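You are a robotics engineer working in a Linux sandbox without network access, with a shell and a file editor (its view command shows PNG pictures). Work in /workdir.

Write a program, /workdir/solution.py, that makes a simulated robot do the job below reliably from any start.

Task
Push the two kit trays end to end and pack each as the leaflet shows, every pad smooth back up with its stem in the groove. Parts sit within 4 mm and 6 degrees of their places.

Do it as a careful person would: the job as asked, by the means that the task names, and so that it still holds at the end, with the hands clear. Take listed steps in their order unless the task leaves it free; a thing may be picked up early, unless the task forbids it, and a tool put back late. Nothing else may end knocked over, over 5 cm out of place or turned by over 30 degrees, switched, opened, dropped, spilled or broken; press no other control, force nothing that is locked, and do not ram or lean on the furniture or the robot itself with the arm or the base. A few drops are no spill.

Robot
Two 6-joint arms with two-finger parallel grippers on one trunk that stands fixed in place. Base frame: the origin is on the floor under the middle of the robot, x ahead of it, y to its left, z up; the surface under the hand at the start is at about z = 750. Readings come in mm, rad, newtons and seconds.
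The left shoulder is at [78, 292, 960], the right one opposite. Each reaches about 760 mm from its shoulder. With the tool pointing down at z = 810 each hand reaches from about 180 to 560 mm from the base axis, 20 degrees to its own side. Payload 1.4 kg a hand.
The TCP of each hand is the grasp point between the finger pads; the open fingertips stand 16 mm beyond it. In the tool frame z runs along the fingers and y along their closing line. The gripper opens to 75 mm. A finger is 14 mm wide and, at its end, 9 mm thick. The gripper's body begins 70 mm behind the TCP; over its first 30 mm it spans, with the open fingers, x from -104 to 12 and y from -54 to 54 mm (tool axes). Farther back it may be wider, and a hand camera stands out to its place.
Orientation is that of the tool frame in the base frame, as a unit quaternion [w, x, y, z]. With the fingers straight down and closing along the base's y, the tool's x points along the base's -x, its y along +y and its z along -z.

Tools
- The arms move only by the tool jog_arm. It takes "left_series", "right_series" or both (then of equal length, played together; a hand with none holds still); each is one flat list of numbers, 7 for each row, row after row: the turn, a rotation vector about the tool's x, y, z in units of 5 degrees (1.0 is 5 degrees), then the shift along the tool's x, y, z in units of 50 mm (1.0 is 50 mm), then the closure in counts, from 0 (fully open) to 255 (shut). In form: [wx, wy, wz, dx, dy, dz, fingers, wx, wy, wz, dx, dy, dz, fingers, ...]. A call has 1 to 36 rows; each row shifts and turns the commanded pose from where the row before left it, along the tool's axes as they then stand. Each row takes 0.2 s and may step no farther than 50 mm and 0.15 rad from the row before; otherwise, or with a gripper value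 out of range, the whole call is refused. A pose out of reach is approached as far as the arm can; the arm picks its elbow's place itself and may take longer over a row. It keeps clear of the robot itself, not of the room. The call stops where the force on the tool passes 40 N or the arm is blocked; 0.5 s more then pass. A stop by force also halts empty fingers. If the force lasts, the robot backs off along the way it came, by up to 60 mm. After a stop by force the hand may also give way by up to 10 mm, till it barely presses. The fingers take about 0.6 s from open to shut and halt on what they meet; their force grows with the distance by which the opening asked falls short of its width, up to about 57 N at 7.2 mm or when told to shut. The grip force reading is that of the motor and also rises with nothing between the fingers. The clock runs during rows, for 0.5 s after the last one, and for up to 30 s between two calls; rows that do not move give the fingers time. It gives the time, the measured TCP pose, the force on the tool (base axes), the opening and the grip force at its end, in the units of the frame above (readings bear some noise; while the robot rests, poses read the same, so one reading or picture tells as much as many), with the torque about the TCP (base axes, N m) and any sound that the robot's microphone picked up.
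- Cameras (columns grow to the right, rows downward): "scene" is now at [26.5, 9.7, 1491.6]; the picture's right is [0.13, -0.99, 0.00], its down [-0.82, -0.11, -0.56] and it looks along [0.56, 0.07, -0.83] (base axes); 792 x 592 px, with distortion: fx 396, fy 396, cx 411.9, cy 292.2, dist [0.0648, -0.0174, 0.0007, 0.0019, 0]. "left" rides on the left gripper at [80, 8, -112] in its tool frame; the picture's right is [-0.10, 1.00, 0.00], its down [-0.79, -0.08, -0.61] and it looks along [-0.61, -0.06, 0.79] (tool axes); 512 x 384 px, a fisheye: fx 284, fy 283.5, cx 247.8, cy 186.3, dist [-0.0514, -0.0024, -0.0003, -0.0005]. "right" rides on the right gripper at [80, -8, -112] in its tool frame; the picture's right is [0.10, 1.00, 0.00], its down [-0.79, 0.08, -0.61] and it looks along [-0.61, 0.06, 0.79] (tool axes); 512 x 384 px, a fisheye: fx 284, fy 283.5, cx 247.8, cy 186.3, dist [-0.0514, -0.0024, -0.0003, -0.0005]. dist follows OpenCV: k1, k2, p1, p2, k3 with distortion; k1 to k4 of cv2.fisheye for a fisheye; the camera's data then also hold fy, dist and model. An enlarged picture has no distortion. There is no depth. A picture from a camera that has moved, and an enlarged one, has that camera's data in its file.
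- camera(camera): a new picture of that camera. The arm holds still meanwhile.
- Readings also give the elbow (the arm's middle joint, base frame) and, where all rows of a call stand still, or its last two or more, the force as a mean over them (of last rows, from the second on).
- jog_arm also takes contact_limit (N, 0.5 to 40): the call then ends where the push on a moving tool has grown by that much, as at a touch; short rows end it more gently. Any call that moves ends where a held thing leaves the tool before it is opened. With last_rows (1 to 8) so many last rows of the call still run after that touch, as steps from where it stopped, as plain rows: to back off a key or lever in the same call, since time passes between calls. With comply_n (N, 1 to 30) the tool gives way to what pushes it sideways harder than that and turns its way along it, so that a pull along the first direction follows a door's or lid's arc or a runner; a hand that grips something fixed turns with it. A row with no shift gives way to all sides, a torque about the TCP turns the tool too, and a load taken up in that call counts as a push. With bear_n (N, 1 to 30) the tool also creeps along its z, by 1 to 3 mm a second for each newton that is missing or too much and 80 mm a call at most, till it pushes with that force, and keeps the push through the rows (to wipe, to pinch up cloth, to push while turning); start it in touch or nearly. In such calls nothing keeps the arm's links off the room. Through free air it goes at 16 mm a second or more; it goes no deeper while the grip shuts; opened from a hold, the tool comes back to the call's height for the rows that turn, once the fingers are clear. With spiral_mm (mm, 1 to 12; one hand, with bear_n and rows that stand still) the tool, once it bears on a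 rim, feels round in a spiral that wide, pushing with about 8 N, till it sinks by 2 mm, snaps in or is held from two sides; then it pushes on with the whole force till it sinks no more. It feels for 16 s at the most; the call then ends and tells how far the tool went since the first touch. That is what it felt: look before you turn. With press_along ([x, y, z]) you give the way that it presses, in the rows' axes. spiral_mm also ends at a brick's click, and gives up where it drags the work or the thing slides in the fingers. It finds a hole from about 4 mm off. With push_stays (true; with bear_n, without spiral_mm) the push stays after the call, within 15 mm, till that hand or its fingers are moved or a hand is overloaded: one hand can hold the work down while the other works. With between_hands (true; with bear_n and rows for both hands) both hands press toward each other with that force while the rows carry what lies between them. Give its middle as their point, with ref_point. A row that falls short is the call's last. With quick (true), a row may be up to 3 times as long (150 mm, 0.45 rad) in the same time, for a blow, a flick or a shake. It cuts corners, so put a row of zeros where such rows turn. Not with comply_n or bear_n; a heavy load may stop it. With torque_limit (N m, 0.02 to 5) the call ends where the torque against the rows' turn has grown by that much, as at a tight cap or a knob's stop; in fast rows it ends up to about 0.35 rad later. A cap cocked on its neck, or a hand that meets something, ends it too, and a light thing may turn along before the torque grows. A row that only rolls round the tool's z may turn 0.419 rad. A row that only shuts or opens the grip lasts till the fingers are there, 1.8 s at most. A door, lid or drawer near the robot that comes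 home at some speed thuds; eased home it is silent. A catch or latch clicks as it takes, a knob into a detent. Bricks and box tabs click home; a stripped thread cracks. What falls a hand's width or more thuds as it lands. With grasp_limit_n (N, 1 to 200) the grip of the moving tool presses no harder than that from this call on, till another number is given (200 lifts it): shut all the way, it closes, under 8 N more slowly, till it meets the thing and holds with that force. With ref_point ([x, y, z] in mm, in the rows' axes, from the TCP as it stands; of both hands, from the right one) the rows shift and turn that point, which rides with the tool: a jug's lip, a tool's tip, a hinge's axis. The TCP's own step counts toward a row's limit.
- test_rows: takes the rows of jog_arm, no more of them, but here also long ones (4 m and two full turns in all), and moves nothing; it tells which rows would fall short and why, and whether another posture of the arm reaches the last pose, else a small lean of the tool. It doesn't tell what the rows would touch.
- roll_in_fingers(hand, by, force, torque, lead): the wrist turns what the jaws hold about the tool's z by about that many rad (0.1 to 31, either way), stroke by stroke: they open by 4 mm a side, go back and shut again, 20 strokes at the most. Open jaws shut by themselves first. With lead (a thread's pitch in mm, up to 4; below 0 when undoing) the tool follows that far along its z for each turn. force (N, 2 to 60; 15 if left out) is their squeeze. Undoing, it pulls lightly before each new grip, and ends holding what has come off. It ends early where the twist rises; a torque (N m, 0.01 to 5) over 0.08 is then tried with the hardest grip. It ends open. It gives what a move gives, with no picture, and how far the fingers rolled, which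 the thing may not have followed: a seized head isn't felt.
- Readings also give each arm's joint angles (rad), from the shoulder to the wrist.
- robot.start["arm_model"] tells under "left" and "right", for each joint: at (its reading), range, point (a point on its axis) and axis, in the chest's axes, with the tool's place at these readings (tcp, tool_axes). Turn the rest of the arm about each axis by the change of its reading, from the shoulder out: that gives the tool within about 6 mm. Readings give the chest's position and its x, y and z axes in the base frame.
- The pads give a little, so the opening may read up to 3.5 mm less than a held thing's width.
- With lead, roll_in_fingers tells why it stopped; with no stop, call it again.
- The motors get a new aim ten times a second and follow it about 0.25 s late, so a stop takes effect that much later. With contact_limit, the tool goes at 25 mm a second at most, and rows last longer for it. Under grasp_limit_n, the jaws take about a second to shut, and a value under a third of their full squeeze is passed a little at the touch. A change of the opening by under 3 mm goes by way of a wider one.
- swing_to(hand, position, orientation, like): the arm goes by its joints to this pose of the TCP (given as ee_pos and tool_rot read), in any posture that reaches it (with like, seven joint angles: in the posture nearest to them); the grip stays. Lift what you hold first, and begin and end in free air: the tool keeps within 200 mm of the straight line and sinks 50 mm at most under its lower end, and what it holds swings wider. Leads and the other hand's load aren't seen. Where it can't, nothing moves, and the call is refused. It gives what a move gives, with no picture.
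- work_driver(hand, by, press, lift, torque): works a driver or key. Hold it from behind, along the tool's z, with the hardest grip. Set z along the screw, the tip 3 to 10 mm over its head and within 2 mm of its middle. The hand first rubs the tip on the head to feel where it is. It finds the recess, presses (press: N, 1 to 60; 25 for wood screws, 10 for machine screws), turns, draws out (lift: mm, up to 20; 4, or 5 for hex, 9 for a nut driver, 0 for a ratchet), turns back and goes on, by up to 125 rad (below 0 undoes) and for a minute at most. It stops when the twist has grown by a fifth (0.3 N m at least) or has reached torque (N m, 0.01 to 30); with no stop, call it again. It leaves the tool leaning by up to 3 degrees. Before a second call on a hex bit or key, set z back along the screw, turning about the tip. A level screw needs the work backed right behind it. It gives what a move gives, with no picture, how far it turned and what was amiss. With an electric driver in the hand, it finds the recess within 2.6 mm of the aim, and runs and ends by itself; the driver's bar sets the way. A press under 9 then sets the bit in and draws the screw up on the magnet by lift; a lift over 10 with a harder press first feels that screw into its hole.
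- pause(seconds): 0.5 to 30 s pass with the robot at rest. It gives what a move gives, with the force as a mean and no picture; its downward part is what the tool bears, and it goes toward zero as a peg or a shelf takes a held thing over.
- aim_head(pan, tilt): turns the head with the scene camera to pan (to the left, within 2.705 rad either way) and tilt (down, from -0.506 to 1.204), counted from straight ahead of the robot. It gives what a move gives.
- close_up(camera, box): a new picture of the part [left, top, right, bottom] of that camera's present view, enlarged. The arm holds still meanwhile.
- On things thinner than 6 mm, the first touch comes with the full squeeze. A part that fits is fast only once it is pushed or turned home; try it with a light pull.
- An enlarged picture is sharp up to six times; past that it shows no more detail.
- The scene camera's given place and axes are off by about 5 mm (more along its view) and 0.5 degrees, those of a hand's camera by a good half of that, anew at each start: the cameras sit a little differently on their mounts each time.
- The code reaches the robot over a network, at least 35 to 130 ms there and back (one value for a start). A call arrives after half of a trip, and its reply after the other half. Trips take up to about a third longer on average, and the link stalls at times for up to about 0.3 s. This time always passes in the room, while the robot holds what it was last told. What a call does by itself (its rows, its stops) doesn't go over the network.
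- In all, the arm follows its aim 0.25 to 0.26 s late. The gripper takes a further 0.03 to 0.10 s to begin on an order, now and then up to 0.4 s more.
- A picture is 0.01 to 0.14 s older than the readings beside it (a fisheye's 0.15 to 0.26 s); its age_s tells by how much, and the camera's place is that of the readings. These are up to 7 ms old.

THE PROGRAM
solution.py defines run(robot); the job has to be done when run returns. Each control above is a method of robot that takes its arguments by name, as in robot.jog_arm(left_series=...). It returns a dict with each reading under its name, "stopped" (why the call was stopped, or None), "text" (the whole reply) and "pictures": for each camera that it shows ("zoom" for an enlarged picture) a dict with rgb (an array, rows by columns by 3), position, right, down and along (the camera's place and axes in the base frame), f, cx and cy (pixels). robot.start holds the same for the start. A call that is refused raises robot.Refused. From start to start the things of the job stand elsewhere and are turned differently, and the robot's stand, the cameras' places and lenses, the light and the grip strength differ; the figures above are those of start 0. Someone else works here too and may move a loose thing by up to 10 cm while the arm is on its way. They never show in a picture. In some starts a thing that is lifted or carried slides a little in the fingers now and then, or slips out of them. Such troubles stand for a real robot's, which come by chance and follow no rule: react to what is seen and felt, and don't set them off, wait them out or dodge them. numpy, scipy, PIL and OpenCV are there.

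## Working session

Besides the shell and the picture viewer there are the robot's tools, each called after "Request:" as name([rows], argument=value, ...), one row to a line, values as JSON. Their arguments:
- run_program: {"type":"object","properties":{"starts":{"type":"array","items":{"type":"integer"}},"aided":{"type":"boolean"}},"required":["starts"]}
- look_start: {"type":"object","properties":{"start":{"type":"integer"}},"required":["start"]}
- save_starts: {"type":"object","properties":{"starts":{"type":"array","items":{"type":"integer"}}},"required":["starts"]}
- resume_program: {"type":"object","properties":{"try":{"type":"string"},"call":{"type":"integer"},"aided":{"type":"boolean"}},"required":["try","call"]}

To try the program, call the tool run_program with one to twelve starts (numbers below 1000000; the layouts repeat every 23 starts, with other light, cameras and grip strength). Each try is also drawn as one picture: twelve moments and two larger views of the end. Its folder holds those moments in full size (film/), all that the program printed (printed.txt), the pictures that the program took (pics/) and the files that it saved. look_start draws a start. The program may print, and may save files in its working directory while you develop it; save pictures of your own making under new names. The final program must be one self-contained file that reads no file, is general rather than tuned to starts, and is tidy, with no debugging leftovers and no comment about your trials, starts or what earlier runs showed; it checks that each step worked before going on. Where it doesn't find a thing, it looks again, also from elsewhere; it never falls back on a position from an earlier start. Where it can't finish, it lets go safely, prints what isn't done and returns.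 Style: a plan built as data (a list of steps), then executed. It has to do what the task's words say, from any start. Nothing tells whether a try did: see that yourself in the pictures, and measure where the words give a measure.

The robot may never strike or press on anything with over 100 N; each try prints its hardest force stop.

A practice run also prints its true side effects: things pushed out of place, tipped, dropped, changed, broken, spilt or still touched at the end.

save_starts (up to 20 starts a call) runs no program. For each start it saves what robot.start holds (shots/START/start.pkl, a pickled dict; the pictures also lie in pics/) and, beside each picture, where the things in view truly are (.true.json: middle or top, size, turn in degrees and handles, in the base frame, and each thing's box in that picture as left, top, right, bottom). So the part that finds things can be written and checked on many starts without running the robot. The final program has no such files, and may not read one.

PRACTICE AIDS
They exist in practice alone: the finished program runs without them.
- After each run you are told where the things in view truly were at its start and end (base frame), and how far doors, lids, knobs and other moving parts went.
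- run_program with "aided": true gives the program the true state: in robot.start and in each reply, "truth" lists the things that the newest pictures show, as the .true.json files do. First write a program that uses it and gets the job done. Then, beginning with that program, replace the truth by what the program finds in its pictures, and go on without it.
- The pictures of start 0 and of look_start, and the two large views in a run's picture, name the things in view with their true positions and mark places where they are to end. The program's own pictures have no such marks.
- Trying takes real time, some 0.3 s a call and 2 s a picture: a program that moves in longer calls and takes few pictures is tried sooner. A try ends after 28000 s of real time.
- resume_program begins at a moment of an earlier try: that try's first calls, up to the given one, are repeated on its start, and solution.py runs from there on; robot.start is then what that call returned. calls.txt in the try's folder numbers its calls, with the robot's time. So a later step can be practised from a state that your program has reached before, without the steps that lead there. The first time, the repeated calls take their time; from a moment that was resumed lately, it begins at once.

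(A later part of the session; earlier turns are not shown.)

View /workdir/v/a.png

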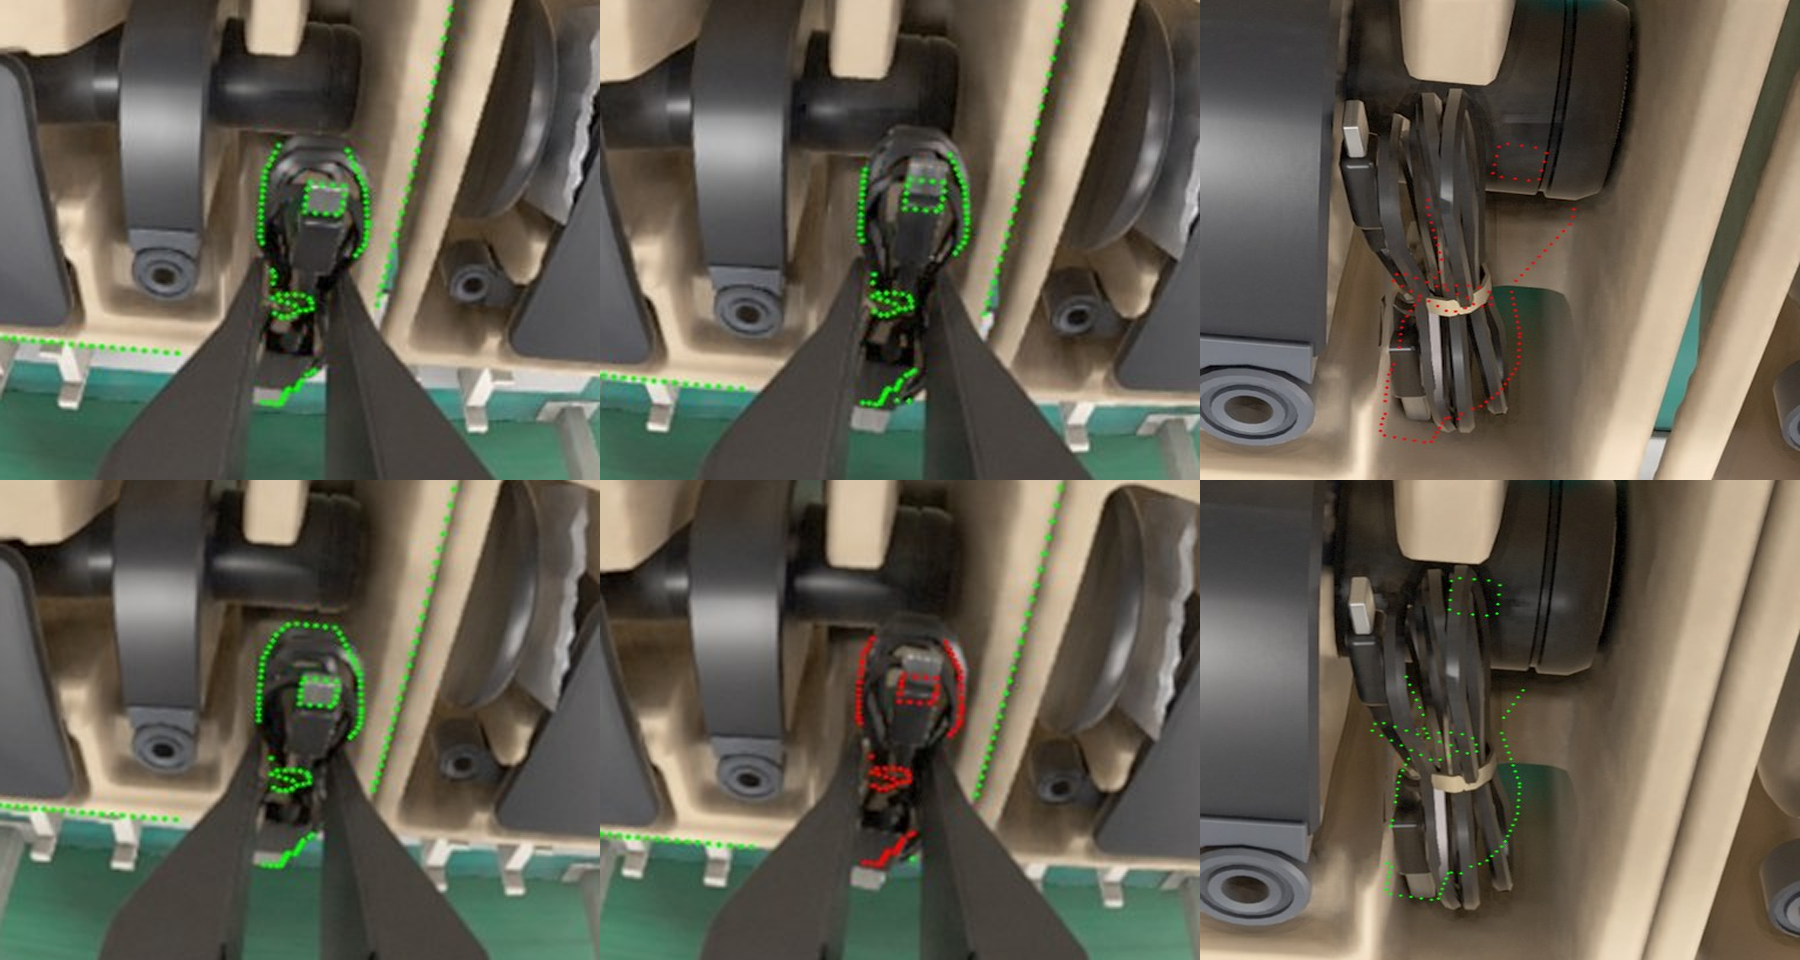

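```bash
cd /workdir; wc -l src/*.py; cat src/70_parts.py
```

```text
  192 src/10_geometry.py
  125 src/20_shapes.py
  379 src/30_vision.py
  233 src/40_arm.py
  112 src/50_sight.py
  103 src/55_bench.py
  196 src/60_trays.py
  354 src/70_parts.py
   87 src/80_pouches.py
  103 src/90_plan.py
 1884 total

# ---------------------------------------------------------------- packing the parts

Stop = collections.namedtuple("Stop", "z x y pitch", defaults=(0, 0, 0))


class Packing(typing.NamedTuple):
    """How one kind of part is gripped, brought into its tray and checked there."""

    seat: np.ndarray            # its pose in the tray
    play: np.ndarray            # how it may lie there
    holds: list                 # the ways to hold it, best first
    width: float                # of what is gripped, in mm
    force: float                # the squeeze, in N
    mass: float                 # in kg
    stops: list                 # offsets from the seat through which it is brought in free air
    touches: list               # those that follow, where it may bear on the tray
    slack: float                # how far above the last of them it may be let go
    nudges: list                # shifts to try in turn while it sticks
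    leans: tuple = (0,)         # how far the hand may lean sideways as it takes it
    rest: np.ndarray = None     # where on a tray it can lie for a new grip
    narrow: bool = False        # whether its way in is so narrow that it takes a close aim and no pushing
    trim: tuple = None          # the axes along which it is set right after a last look
    shake: bool = False         # whether the opened fingers shake it home
    limits: np.ndarray = None   # how far from its seat it may be seen to lie
    spot: tuple = None          # where a fingertip can press on it
    drag: float = 0             # the way along y in which it is dragged if it isn't seen; 0 if never dragged


def holds(corner, tilts, rolls=(0,)):
    """Poses of the hand with the fingertips' lowest edge at a point of a part."""
    return [pose(corner) @ about("z", roll) @ about("y", -tilt) @ DOWN @ pose((-7, 0, -16))
            for tilt in tilts for roll in rolls]


def pouch_seat(pitch):
    """How a pouch lies at a pitch: on the post's shaft, and against the tray's near wall."""
    sin, cos = math.sin(pitch * DEG), math.cos(pitch * DEG)
    x = 33 * cos + 30 * sin - 62.5
    return pose((x, -76.7, 53.3 + (19.1 + (x + 10) * sin) / cos)) @ about("y", -pitch)


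ALONG = [(x, 0, 0) for x in (0, -1.2, 1.2, -2.4, 2.4)]
AROUND = [(0, 0, 0), (-1, -1.5, 0), (1, 1.5, 0), (-1.5, 1.5, 0)]
POUCH_PITCH = 12
PACKING = {
    "post": Packing(
        seat=pose((-10.2, 2, 53.3)) @ about("y", -2), play=sigmas((1.2, 1.2, 0.6), (0.4, 5, 0.7)),
        holds=holds((0.5, 44.9, 22), (38, 40, 35, 30)) + holds((-5, 44.9, 25), (38, 40, 42, 44)),
        width=24, force=200, mass=0.37,
        stops=[Stop(100), Stop(68), Stop(34), Stop(10, x=-1)], touches=[Stop(2.8, x=-2)], slack=7, nudges=AROUND,
        trim=(1, 1, 1), limits=sigmas((8, 9, 5), 9), spot=(54.1, 44.9, 42.9)),
    "link": Packing(
        seat=pose((44.7, -40.5, 74)), play=sigmas((1.5, 2, 0.7), (1, 2, 1.5)),
        holds=holds((0, 0, 9.2), (15, 20, 25, 10, 30, 5, 35, 0, 40, 45, -5), (90, -90)),
        width=17, force=40, mass=0.05,
        stops=[Stop(z, x=-0.7, y=-2) for z in (37, 31)], touches=[Stop(17, x=-0.7, y=-0.3)], slack=5.5, nudges=ALONG,
        rest=pose((-48, -20, 102)), narrow=True, trim=(0, 1, 0),
        limits=sigmas((5.5, 2.7, 6), 6), spot=(0, 0, 14.2), drag=-1),
    "pad": Packing(
        seat=pose((14, -27.8, 95)), play=sigmas((2, 2, 0.7), (1, 1, 2)),
        holds=(holds((-62.5, 0, 2.5), (30, 35, 40, 45, 50)) + holds((-65, 0, 2.5), (24, 18))
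               + holds((-66.5, 0, 2.5), (12, 6))),
        width=8.4, force=200, mass=0.08,
        stops=[Stop(z, x=-2.5, y=-1.1, pitch=6.5) for z in (22, 8)],
        touches=[Stop(3.7, x=-2.5, y=-1.1, pitch=6.5), Stop(3.7, x=2, y=-0.3, pitch=6.5),
                 Stop(1.7, x=1.5, y=-0.3, pitch=3.2)],
        slack=5.5, nudges=ALONG[:3], shake=True, limits=sigmas((7, 5, 4), 6), spot=(0, 0, 8)),
    "pouch": Packing(
        seat=pouch_seat(POUCH_PITCH), play=sigmas(2.5, 4),
        holds=holds((24, 0, 24.5), (0, 5, -5, 10, 15, 20)), width=6, force=40, mass=0.01,
        stops=[Stop(z, x=-1.7, pitch=9) for z in (38, 26, 16)],
        touches=[Stop(7.3, x=-1.2, pitch=2), Stop(5.3, x=-3.7, pitch=2)], slack=5,
        nudges=[(0, 0, 0), (-4.5, -0.7, 0), (-9, 0, 0), (2.5, -1.5, 0), (0, 1.5, 0)],
        leans=(0, 3, 6, 9, 12, 15, 18)),
    "cable": Packing(
        seat=pose((13, 88, 71)) @ about("y", 10.5), play=sigmas((2.5, 3.5, 1), (3, 1.5, 4)),
        holds=holds((-3, 0.5, 2.4), (20, 25, 15, 30, 10, 35, 5, 0)), width=17, force=25, mass=0.02,
        stops=[Stop(47, x=1), Stop(34, x=1)], touches=[Stop(30.5, x=1)], slack=5, nudges=AROUND,
        leans=(0, 4, 8), rest=pose((14, -27.8, 103)), trim=(0, 1, 0),
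        limits=sigmas((8, 3, 7), (10, 6, 3.7)), spot=(-24, 2.5, 15), drag=6)}
Grip = collections.namedtuple("Grip", "room arm pick hold")
CARRYING = TABLE + 128


def opening(packing):
    return packing.width + min(20, 2 * packing.width)


def offset(seat, stop):
    return moved(seat, (stop.x, stop.y, stop.z), (0, stop.pitch * DEG, 0))


def room_at(arm, packing, goal, hold):
    """The room that an arm has left as it brings a part to a pose."""
    return min(arm.spare(offset(goal, stop) @ hold) for stop in (packing.stops[0], packing.touches[-1])) - 3


def choose_grip(bench, part, source, goal):
    """The grip that leaves most room at both ends of a part's way; room below 0 means there is none."""
    packing, grips = PACKING[part.kind.name], []
    points = hand_points(opening(packing))
    for arm, (rank, hold) in itertools.product(bench.arms, enumerate(packing.holds)):
        there = room_at(arm, packing, goal, hold)
        corner = pose(carry(hold, (7, 0, 16)))
        outward = np.sign((source[:3, 3] - arm.chain.points[0]) @ source[:3, 1])
        for lean in packing.leans if there > -3 else ():
            pick = corner @ about("x", outward * lean) @ inverse(corner) @ hold
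            here = min(arm.spare(raised(source @ pick, height)) for height in (0, 20)) - 3
            if here > -3:
                room = min(there, here, 2 * bench.clearance(carry(source @ pick, points), part))
                failures = sum(np.allclose(pick, failed, atol=0.1) for failed in part.failed_picks)
                grips.append((min(room, 13) - 2 * rank / len(packing.holds) - 0.9 * lean - 3 * failures,
                              Grip(room, arm, pick, hold)))
    return max(grips, key=lambda each: each[0])[1] if grips else Grip(-1000, None, None, None)


def cross_over(bench, arm, goal, part=None):
    """Bring a hand to a pose by way of a height that clears the trays."""
    def aloft(frame):
        points = carry(inverse(arm.hand) @ bench.place(part), part.shape.bulk) if part else [(0, 0, 20)]
        return arm.within_reach(raised(frame, max(0, CARRYING - carry(frame, points)[:, 2].min())))

    arm.move(aloft(arm.hand), aloft(goal), goal)


def pick_up(bench, part, grip):
    packing, arm, world = PACKING[part.kind.name], bench.use(grip.arm), bench.world

    def over(distance, aside=0):
        frame = bench.place(part) @ grip.pick @ pose((0, aside, -distance))
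        return arm.within_reach(frame) if distance else frame

    def straddle(number, share, aside):
        """Lower the fingers on both sides of the part; narrower and to one side they miss what stands beside it."""
        spare = (opening(packing) - packing.width) * share
        arm.closure = closure(packing.width + spare)
        arm.settle(over(14, aside * spare), 2)
        return arm.work_to(over(0, aside * spare)) and (arm.hand - over(0))[2, 3] < 2 + number / 2

    arm.closure = closure(opening(packing))
    cross_over(bench, arm, over(95))
    bench.expect(arm, part)
    part.failed_picks.append(grip.pick)
    arm.move(over(32))
    bench.expect(arm, part)
    if not any(straddle(number, *way) for number, way in enumerate(((1, 0), (0.65, 0), (0.6, 1 / 3), (0.6, -1 / 3)))):
        raise Trouble(f"the fingers do not get round {part.name}")
    before = arm.hand
    arm.open(0, grasp_limit_n=packing.force)
    if abs(arm.gap - packing.width + 1) > 4 or (arm.hand - before)[2, 3] > 2.7:
        raise Trouble(f"{part.name} is not properly between the fingers ({arm.gap:.0f} mm)")
    part.failed_picks, part.origin = [], bench.place(part)
    slip = inverse(arm.hand) @ over(0)
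    held = arm.hand @ pose((slip[0, 3], 0, slip[2, 3]), (0, to_six(slip)[4], 0)) @ inverse(grip.hold)
    world.put(part, held, sigmas((1.2, 1, 1.2), (1.5, 2.5, 1.5)), arm)
    arm.bear(Load(packing.mass, carry(part.frame, part.shape.middle)))
    arm.move(arm.within_reach(raised(arm.hand, 25)), pace=15)


def line_up(bench, part, tray):
    """See how a part sits in the fingers, and where its tray is; the head sees too little of a held post."""
    arm = part.holder
    if arm.gap < PACKING[part.kind.name].width - 4:
        raise Trouble(f"{part.name} slipped out of the fingers")
    bench.world.loosen(part, sigmas((1, 0.2, 1), (0.3, 2, 0.3)), inverse(part.frame))
    tray_seen = bench.sight.look(arm, part, tray)[-1]
    return bench.sight.look(None, *[part] * (part.kind.name != "post"), tray)[-1] or tray_seen


def shake_home(arm):
    """Wag the opened fingers, until they no longer find a part standing up between them."""
    middle, gap = raised(arm.hand, 0.5), arm.gap
    for reach in (5, 7, 9):
        for side in (-1, 1, 0):
            arm.move(moved(middle, (0, side * reach, 0)), pace=5, free=False)
        arm.open(0)
        home = arm.gap < 3
        arm.open(gap)
        if home:
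            break


def let_go(bench, part, frame, spread, shake=False):
    """Open the fingers a little, so that a part comes to lie at about a pose, and lift them clear."""
    arm = part.holder
    bench.world.put(part, frame, spread)
    arm.open(arm.gap + 4.5)
    if shake:
        shake_home(arm)
    arm.move(arm.within_reach(raised(arm.hand, 22)), pace=10)


def put_down(bench, part, tray, packing):
    arm, seat, stops, touches = bench.use(part.holder), packing.seat, packing.stops, packing.touches

    def over(stop, nudge=(0, 0, 0)):
        return bench.place(tray) @ pose(nudge) @ offset(seat, stop) @ inverse(bench.place(part)) @ arm.hand

    def lower(nudge):
        for stop in stops:
            if not arm.work_to(over(stop, nudge), 0.8 if packing.narrow and stop is stops[-1] else 1.3):
                return False
        for stop in touches:
            arm.press(over(stop, nudge), tries=1 if packing.narrow else 3)
        return (arm.hand - over(touches[-1]))[2, 3] < packing.slack

    cross_over(bench, arm, arm.within_reach(raised(over(stops[0]), 25)), part)
    line_up(bench, part, tray)
    for nudge in packing.nudges:
        arm.settle(over(stops[0], nudge), 2)
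        if not line_up(bench, part, tray):
            raise Trouble(f"{tray.name} is not where it was")
        if lower(nudge):
            break
    else:
        raise Trouble(f"{part.name} does not go down into its place")
    for _ in range(2 if packing.trim else 0):
        line_up(bench, part, tray)
        miss = difference(over(touches[-1]), arm.hand)[:3] * packing.trim
        if np.abs(miss).max() < 1.2:
            break
        arm.press(moved(arm.hand, miss), within=0.9)
    let_go(bench, part, bench.place(tray) @ seat, packing.play, packing.shake)
    arm.closure = 0
    arm.move(arm.within_reach(raised(arm.hand, 60)))


def hover(bench, arm, tray, packing):
    """Bring a hand over a seat, and see the tray from there."""
    x, y, _ = carry(bench.place(tray) @ packing.seat, packing.spot)
    arm.closure = 0
    arm.move(arm.within_reach(pose((x - 15, y, TABLE + 180)) @ about("y", -10) @ DOWN))
    bench.expect(arm, tray)


def misfit(bench, arm, part, tray):
    """How far a packed part is seen to lie from its seat, as a share of its limits."""
    packing = PACKING[part.kind.name]
    hover(bench, arm, tray, packing)
    bench.world.put(part, bench.place(tray) @ packing.seat, packing.play)
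    seen = bench.sight.look(arm, part)[0], bench.sight.look(None, *bench.trays, part)[-1]
    offsets = to_six(inverse(bench.place(tray) @ packing.seat) @ bench.place(part))
    return np.abs(offsets / packing.limits).max() if any(seen) else math.inf


def pointing(arm, point, tilt):
    """A hand's attitude for touching a point: tilted as told, or more if only that reaches it."""
    attitudes = [about("y", -each) @ DOWN for each in range(tilt, 35, 5)]
    return next((each for each in attitudes if arm.spare(pose(point) @ each @ pose((0, 0, -16))) > 9), attitudes[-1])


def coax(arm, spot, drag=(0, 0)):
    """Press the shut fingertips lightly on a spot and drag them; returns how far above it they came to rest."""
    start = pose(spot) @ pointing(arm, spot, 10) @ pose((-3, 0, -16))
    arm.closure = 255
    arm.move(arm.within_reach(raised(start, 30)))
    arm.work_to(raised(start, 12), 2)
    arm.move(raised(start, -6), pace=5, free=False)
    height = (arm.hand - start)[2, 3]
    if any(drag):
        arm.move(moved(start, (*drag, -6)), pace=3, free=False)
    arm.move(raised(arm.hand, 20), arm.within_reach(raised(arm.hand, 55)), pace=15)
    return height


def tamp_post(bench, arm, tray):
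    """A packed post can roll so that its eye stays in the air: press that down."""
    packing = PACKING["post"]
    coax(arm, carry(bench.place(tray) @ packing.seat, packing.spot))


def level_pad(bench, arm, tray):
    """A packed pad's edge can stay on the tray's rim: feel for that, and draw it off."""
    near, far = (carry(bench.place(tray) @ PACKING["pad"].seat, (x, 0, 8)) for x in (-25, 40))
    for side in (-7, 7, -10, 10, None):
        heights = coax(arm, far), coax(arm, near)
        rise = heights[0] - heights[1]
        if abs(rise) < 2 and max(heights) < 2:
            return
        if side:
            coax(arm, far if rise > 0 else near, (-math.copysign(10, rise), side))
    print("a pad does not feel level")


def bed_in(bench, kind, index):
    """See that a packed part lies in its seat, and help it there if it doesn't."""
    packing, helps = PACKING[kind], {"post": tamp_post, "pad": level_pad}
    arm, tray = bench.use(bench.arms[index]), bench.trays[index]
    part = bench.content(tray, kind)
    if kind in helps:
        hover(bench, arm, tray, packing)
        helps[kind](bench, arm, tray)
    for attempt in range(4):
        if misfit(bench, arm, part, tray) < 1:
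            return
        here, there = (carry(frame, packing.spot) for frame in (bench.place(part), bench.place(tray) @ packing.seat))
        drag = (there - here)[1] if abs(there - here)[1] > 0.1 else packing.drag
        if attempt < 3:
            coax(arm, here, (0, drag + math.copysign(4 + attempt, drag) if packing.drag else 0))
    print(f"{part.name} is not seen to lie exactly in its place")


def fetch(bench, kind, goal):
    """Take a loose part of a kind, so that it gets to a pose or else to a rest on the way there."""
    packing = PACKING[kind]
    loose = [part for part in bench.things[kind] if part not in bench.packed]
    grips = {part: choose_grip(bench, part, bench.place(part), goal) for part in loose}
    part = max(loose, key=lambda each: min(grips[each].room, 10) - 0.01 * np.linalg.norm((bench.place(each) - goal)[:3, 3]))
    grip = grips[part]
    if grip.room < 0 and packing.rest is not None:
        rests = [bench.place(stand) @ packing.rest for stand in bench.trays]
        firsts = [choose_grip(bench, part, bench.place(part), rest) for rest in rests]
        grip = max((first._replace(room=min(first.room, choose_grip(bench, part, rest, goal).room))
                    for first, rest in zip(firsts, rests)), key=lambda each: each.room)
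    if grip.room < 0:
        raise Trouble(f"there is no grip that takes {part.name} to its tray")
    pick_up(bench, part, grip)
    return part


def put_in(bench, kind, index):
    """Put one part of a kind into a tray, with a new grip on the way if need be."""
    def room_to(frame):
        return room_at(part.holder, packing, frame, inverse(bench.place(part)) @ part.holder.hand)

    def room_via(stand):
        rest = bench.place(stand) @ packing.rest
        return min(room_to(rest), choose_grip(bench, part, rest, goal).room)

    packing, tray = PACKING[kind], bench.trays[index]
    if bench.content(tray, kind):
        return
    part = next((part for part in bench.things[kind] if part.holder), None)
    if not part:
        keep_joined(bench, 2.6 if (kind, index) == ("pouch", 1) else 7)
    goal = bench.place(tray) @ packing.seat
    part = part or fetch(bench, kind, goal)
    if packing.rest is not None and room_to(goal) < -1:
        resting = packing._replace(seat=packing.rest, stops=[Stop(16), Stop(5)], touches=[Stop(1.5)],
                                   narrow=False, trim=None)
        put_down(bench, part, max(bench.trays, key=room_via), resting)
        part = fetch(bench, kind, goal)
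    try:
        put_down(bench, part, tray, packing)
    finally:
        if not part.holder:
            bench.packed[part] = tray


def pack(bench, kind, index):
    put_in(bench, kind, index)
    if PACKING[kind].limits is not None:
        bed_in(bench, kind, index)
```

```bash
cd /workdir; cat src/55_bench.py src/90_plan.py
```

```text
# ---------------------------------------------------------------- the bench

class Bench:
    """The robot and the things before it. Trays count from the right."""

    def __init__(self, robot):
        self.world = World()
        self.right, self.left = self.arms = [Arm(robot, self.world, side) for side in ("right", "left")]
        self.sight = Sight(robot, self.world, self.arms)
        self.things = {name: [Thing(f"{name} {number}", kind.shape, kind) for number in (1, 2)]
                       for name, kind in KINDS.items()}
        self.trays, self.packed, self.row = self.things["tray"], {}, None

    def place(self, thing):
        return self.world.place(thing)

    def held(self, arm):
        """The part that an arm holds, if any."""
        return next((thing for thing in self.world.things if thing.holder is arm and thing.kind), None)

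    def content(self, tray, kind):
        """The part of a kind that is packed in a tray, if any."""
        return next((part for part in self.things[kind] if self.packed.get(part) is tray), None)

    def use(self, arm):
        """Clear the way for one arm, or for the head's view alone."""
        for other in self.arms:
            if other is not arm:
                other.park()
        return arm

    def nearer_arm(self, point):
        return self.left if point[1] > 0 else self.right

    def clearance(self, points, ignored):
        """The least distance from points to the things that lie about."""
        least = 50.0
        for thing in self.world.things:
            if thing is not ignored and not thing.holder:
                local = carry(inverse(self.place(thing)), points)
                local = local[np.linalg.norm(local - thing.shape.middle, axis=1) < 180]
                for planes in thing.shape.blockers if len(local) else ():
                    least = min(least, (local @ planes[:, :3].T + planes[:, 3]).max(1).min())
        return least

    def expect(self, arm, thing):
        """A thing has to be where it is believed to be, as the head or this hand sees it."""
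        if not (self.sight.look(arm, thing)[0] or self.sight.look(arm, thing)[0]):
            raise Trouble(f"{thing.name} is not where it was")

    def track(self, arm, thing):
        """Follow a thing that the hand is moving, with whichever camera sees it."""
        if not self.sight.look(None, thing)[0]:
            self.expect(arm, thing)

    def locate(self, *things):
        """Make sure where things of one kind are: look where they were, else search."""
        for attempt in range(2):
            known = [thing for thing in things if thing.frame is not None]
            seen = dict(zip(known, self.sight.look(None, *known))) if known else {}
            lost = [thing for thing in things if not seen.get(thing)]
            if not lost:
                return
            if all(arm.parked for arm in self.arms):
                break
            self.use(None)
        kinds = [lost[0].kind] + [fallen(thing.kind, thing.fell_at) for thing in lost if thing.fell_at is not None]
        for seek, kind in [(self.sight.find, kind) for kind in kinds] + [(self.search_by_hand, kind) for kind in kinds[::-1]]:
            lost = lost and seek(lost, kind)
        if lost:
            raise Trouble(f"{lost[0].name} was not found")

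    def search_by_hand(self, lost, kind):
        """Go over a kind's region with a hand's camera; returns the things that are still missing."""
        (near, far), ys = kind.region
        free = [arm for arm in self.arms if not self.held(arm)]
        rows = np.linspace(*ys, 2 * math.ceil((ys[1] - ys[0]) / 360) + 1)[1::2]
        for x, y in itertools.product(np.arange(near + 70, far + 50, 120), rows):
            arm = self.use(min(free, key=lambda each: each is not self.nearer_arm((x, y))))
            arm.closure = 0
            arm.move(arm.within_reach(pose((min(x - 40, 470), y, TABLE + 215)) @ DOWN))
            lost = self.sight.find(lost, kind._replace(region=((x - 75, x + 75), (y - 180, y + 180))), arm)
            if not lost:
                break
        self.use(None)
        return lost


def survey(bench):
    """Find everything, then learn how each arm truly stands from its own camera."""
    bench.use(None)
    bench.sight.turn_head(0.0)
    for things in bench.things.values():
        bench.locate(*things)
    bench.trays.sort(key=lambda tray: bench.place(tray)[1, 3])
    for arm, tray, outward in zip(bench.arms, bench.trays, (-1, 1)):
        bench.use(arm)
        x, y = bench.place(tray)[:2, 3]
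        for roll, tilt in ((0, 10), (50, 10), (0, 40)):
            over = flat(x, y, TABLE + 103, roll * outward) @ about("y", -tilt) @ DOWN @ pose((0, 0, -150))
            arm.move(arm.within_reach(over))
            bench.sight.look(arm, arm.fingers, *sorted(bench.trays, key=lambda other: other is not tray))

# ---------------------------------------------------------------- the plan

# The steps after a vital one depend on it.
Step = collections.namedtuple("Step", "what action arguments vital", defaults=((), True))
BOTH = ((1, "left"), (0, "right"))


def packing_steps(*kinds):
    return [Step(f"pack a {kind} into the {side} tray", pack, (kind, index)) for kind in kinds for index, side in BOTH]


def pouch_steps(verb, within):
    return [Step(f"{verb} the {side} pouch", straighten_pouch, (index, within), vital=False) for index, side in BOTH]


PLAN = [Step("find everything", survey),
        Step("turn the trays the same way round", turn_trays),
        Step("push the trays end to end", join_trays),
        *packing_steps("post", "link", "pad", "pouch"),
        *pouch_steps("steady", 6),
        *packing_steps("cable"),
        *pouch_steps("steady", 6),
        Step("check that the trays still stand end to end", keep_joined, (2.6,), vital=False),
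        *pouch_steps("straighten", 2.8),
        Step("check the trays once more", keep_joined, (3.6,), vital=False),
        *pouch_steps("check", 4.5)]


def find_in_seat(bench, part):
    """A part that slipped out right over its seat may have dropped into it."""
    packing = PACKING[part.kind.name]
    for tray in bench.trays:
        seat = bench.place(tray) @ packing.seat
        if not bench.content(tray, part.kind.name) and np.linalg.norm(seat[:2, 3] - part.fell_at[:2]) < 20:
            bench.world.put(part, seat, packing.play)
            if bench.sight.look(None, tray, part)[1] or part.kind.name == "pouch":
                bench.packed[part] = tray


def recover(bench):
    """After trouble: get the hands clear, and see afresh where things are."""
    slipped = []
    for arm in bench.arms:
        part = bench.held(arm)
        if part and arm.gap < PACKING[part.kind.name].width - 4:
            part.fell_at = bench.place(part)[:3, 3]
            bench.world.drop(part)
            arm.bear(NO_LOAD)
            slipped.append(part)
        if not bench.held(arm) and not arm.parked and arm.closure > 254 and arm.gap > 2:
            arm.open(arm.gap + 6)
        arm.park()
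    for part in slipped:
        find_in_seat(bench, part)
    for things in bench.things.values():
        loose = [thing for thing in things if thing not in bench.packed and not thing.holder]
        if loose:
            bench.locate(*loose)
    follow_trays(bench)


def perform(bench, step):
    """Try a step a few times; True if it worked."""
    for attempt in range(5 if step.vital else 2):
        try:
            if attempt:
                recover(bench)
            step.action(bench, *step.arguments)
            return True
        except Trouble as trouble:
            print(f"{step.what}: {trouble}")
    return False


def put_back(bench, arm):
    """Return a part that is still in the hand to where it was taken."""
    part = bench.held(arm)
    if part:
        bench.use(arm)
        goal = part.origin @ inverse(bench.place(part)) @ arm.hand
        cross_over(bench, arm, arm.within_reach(raised(goal, 25)), part)
        arm.press(arm.within_reach(raised(goal, 1)))
        let_go(bench, part, part.origin, sigmas(3, 5))


def withdraw(bench):
    """Leave both hands empty and clear of the work."""
    for action, arm in itertools.product((put_back, lambda _, each: each.park()), bench.arms):
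        try:
            action(bench, arm)
        except Trouble as trouble:
            print("while clearing the hands:", trouble)


def run(robot):
    bench = Bench(robot)
    for number, step in enumerate(PLAN):
        if not perform(bench, step):
            print("not done:", "; ".join(left.what for left in (PLAN[number:] if step.vital else [step])))
            if step.vital:
                break
    withdraw(bench)
```

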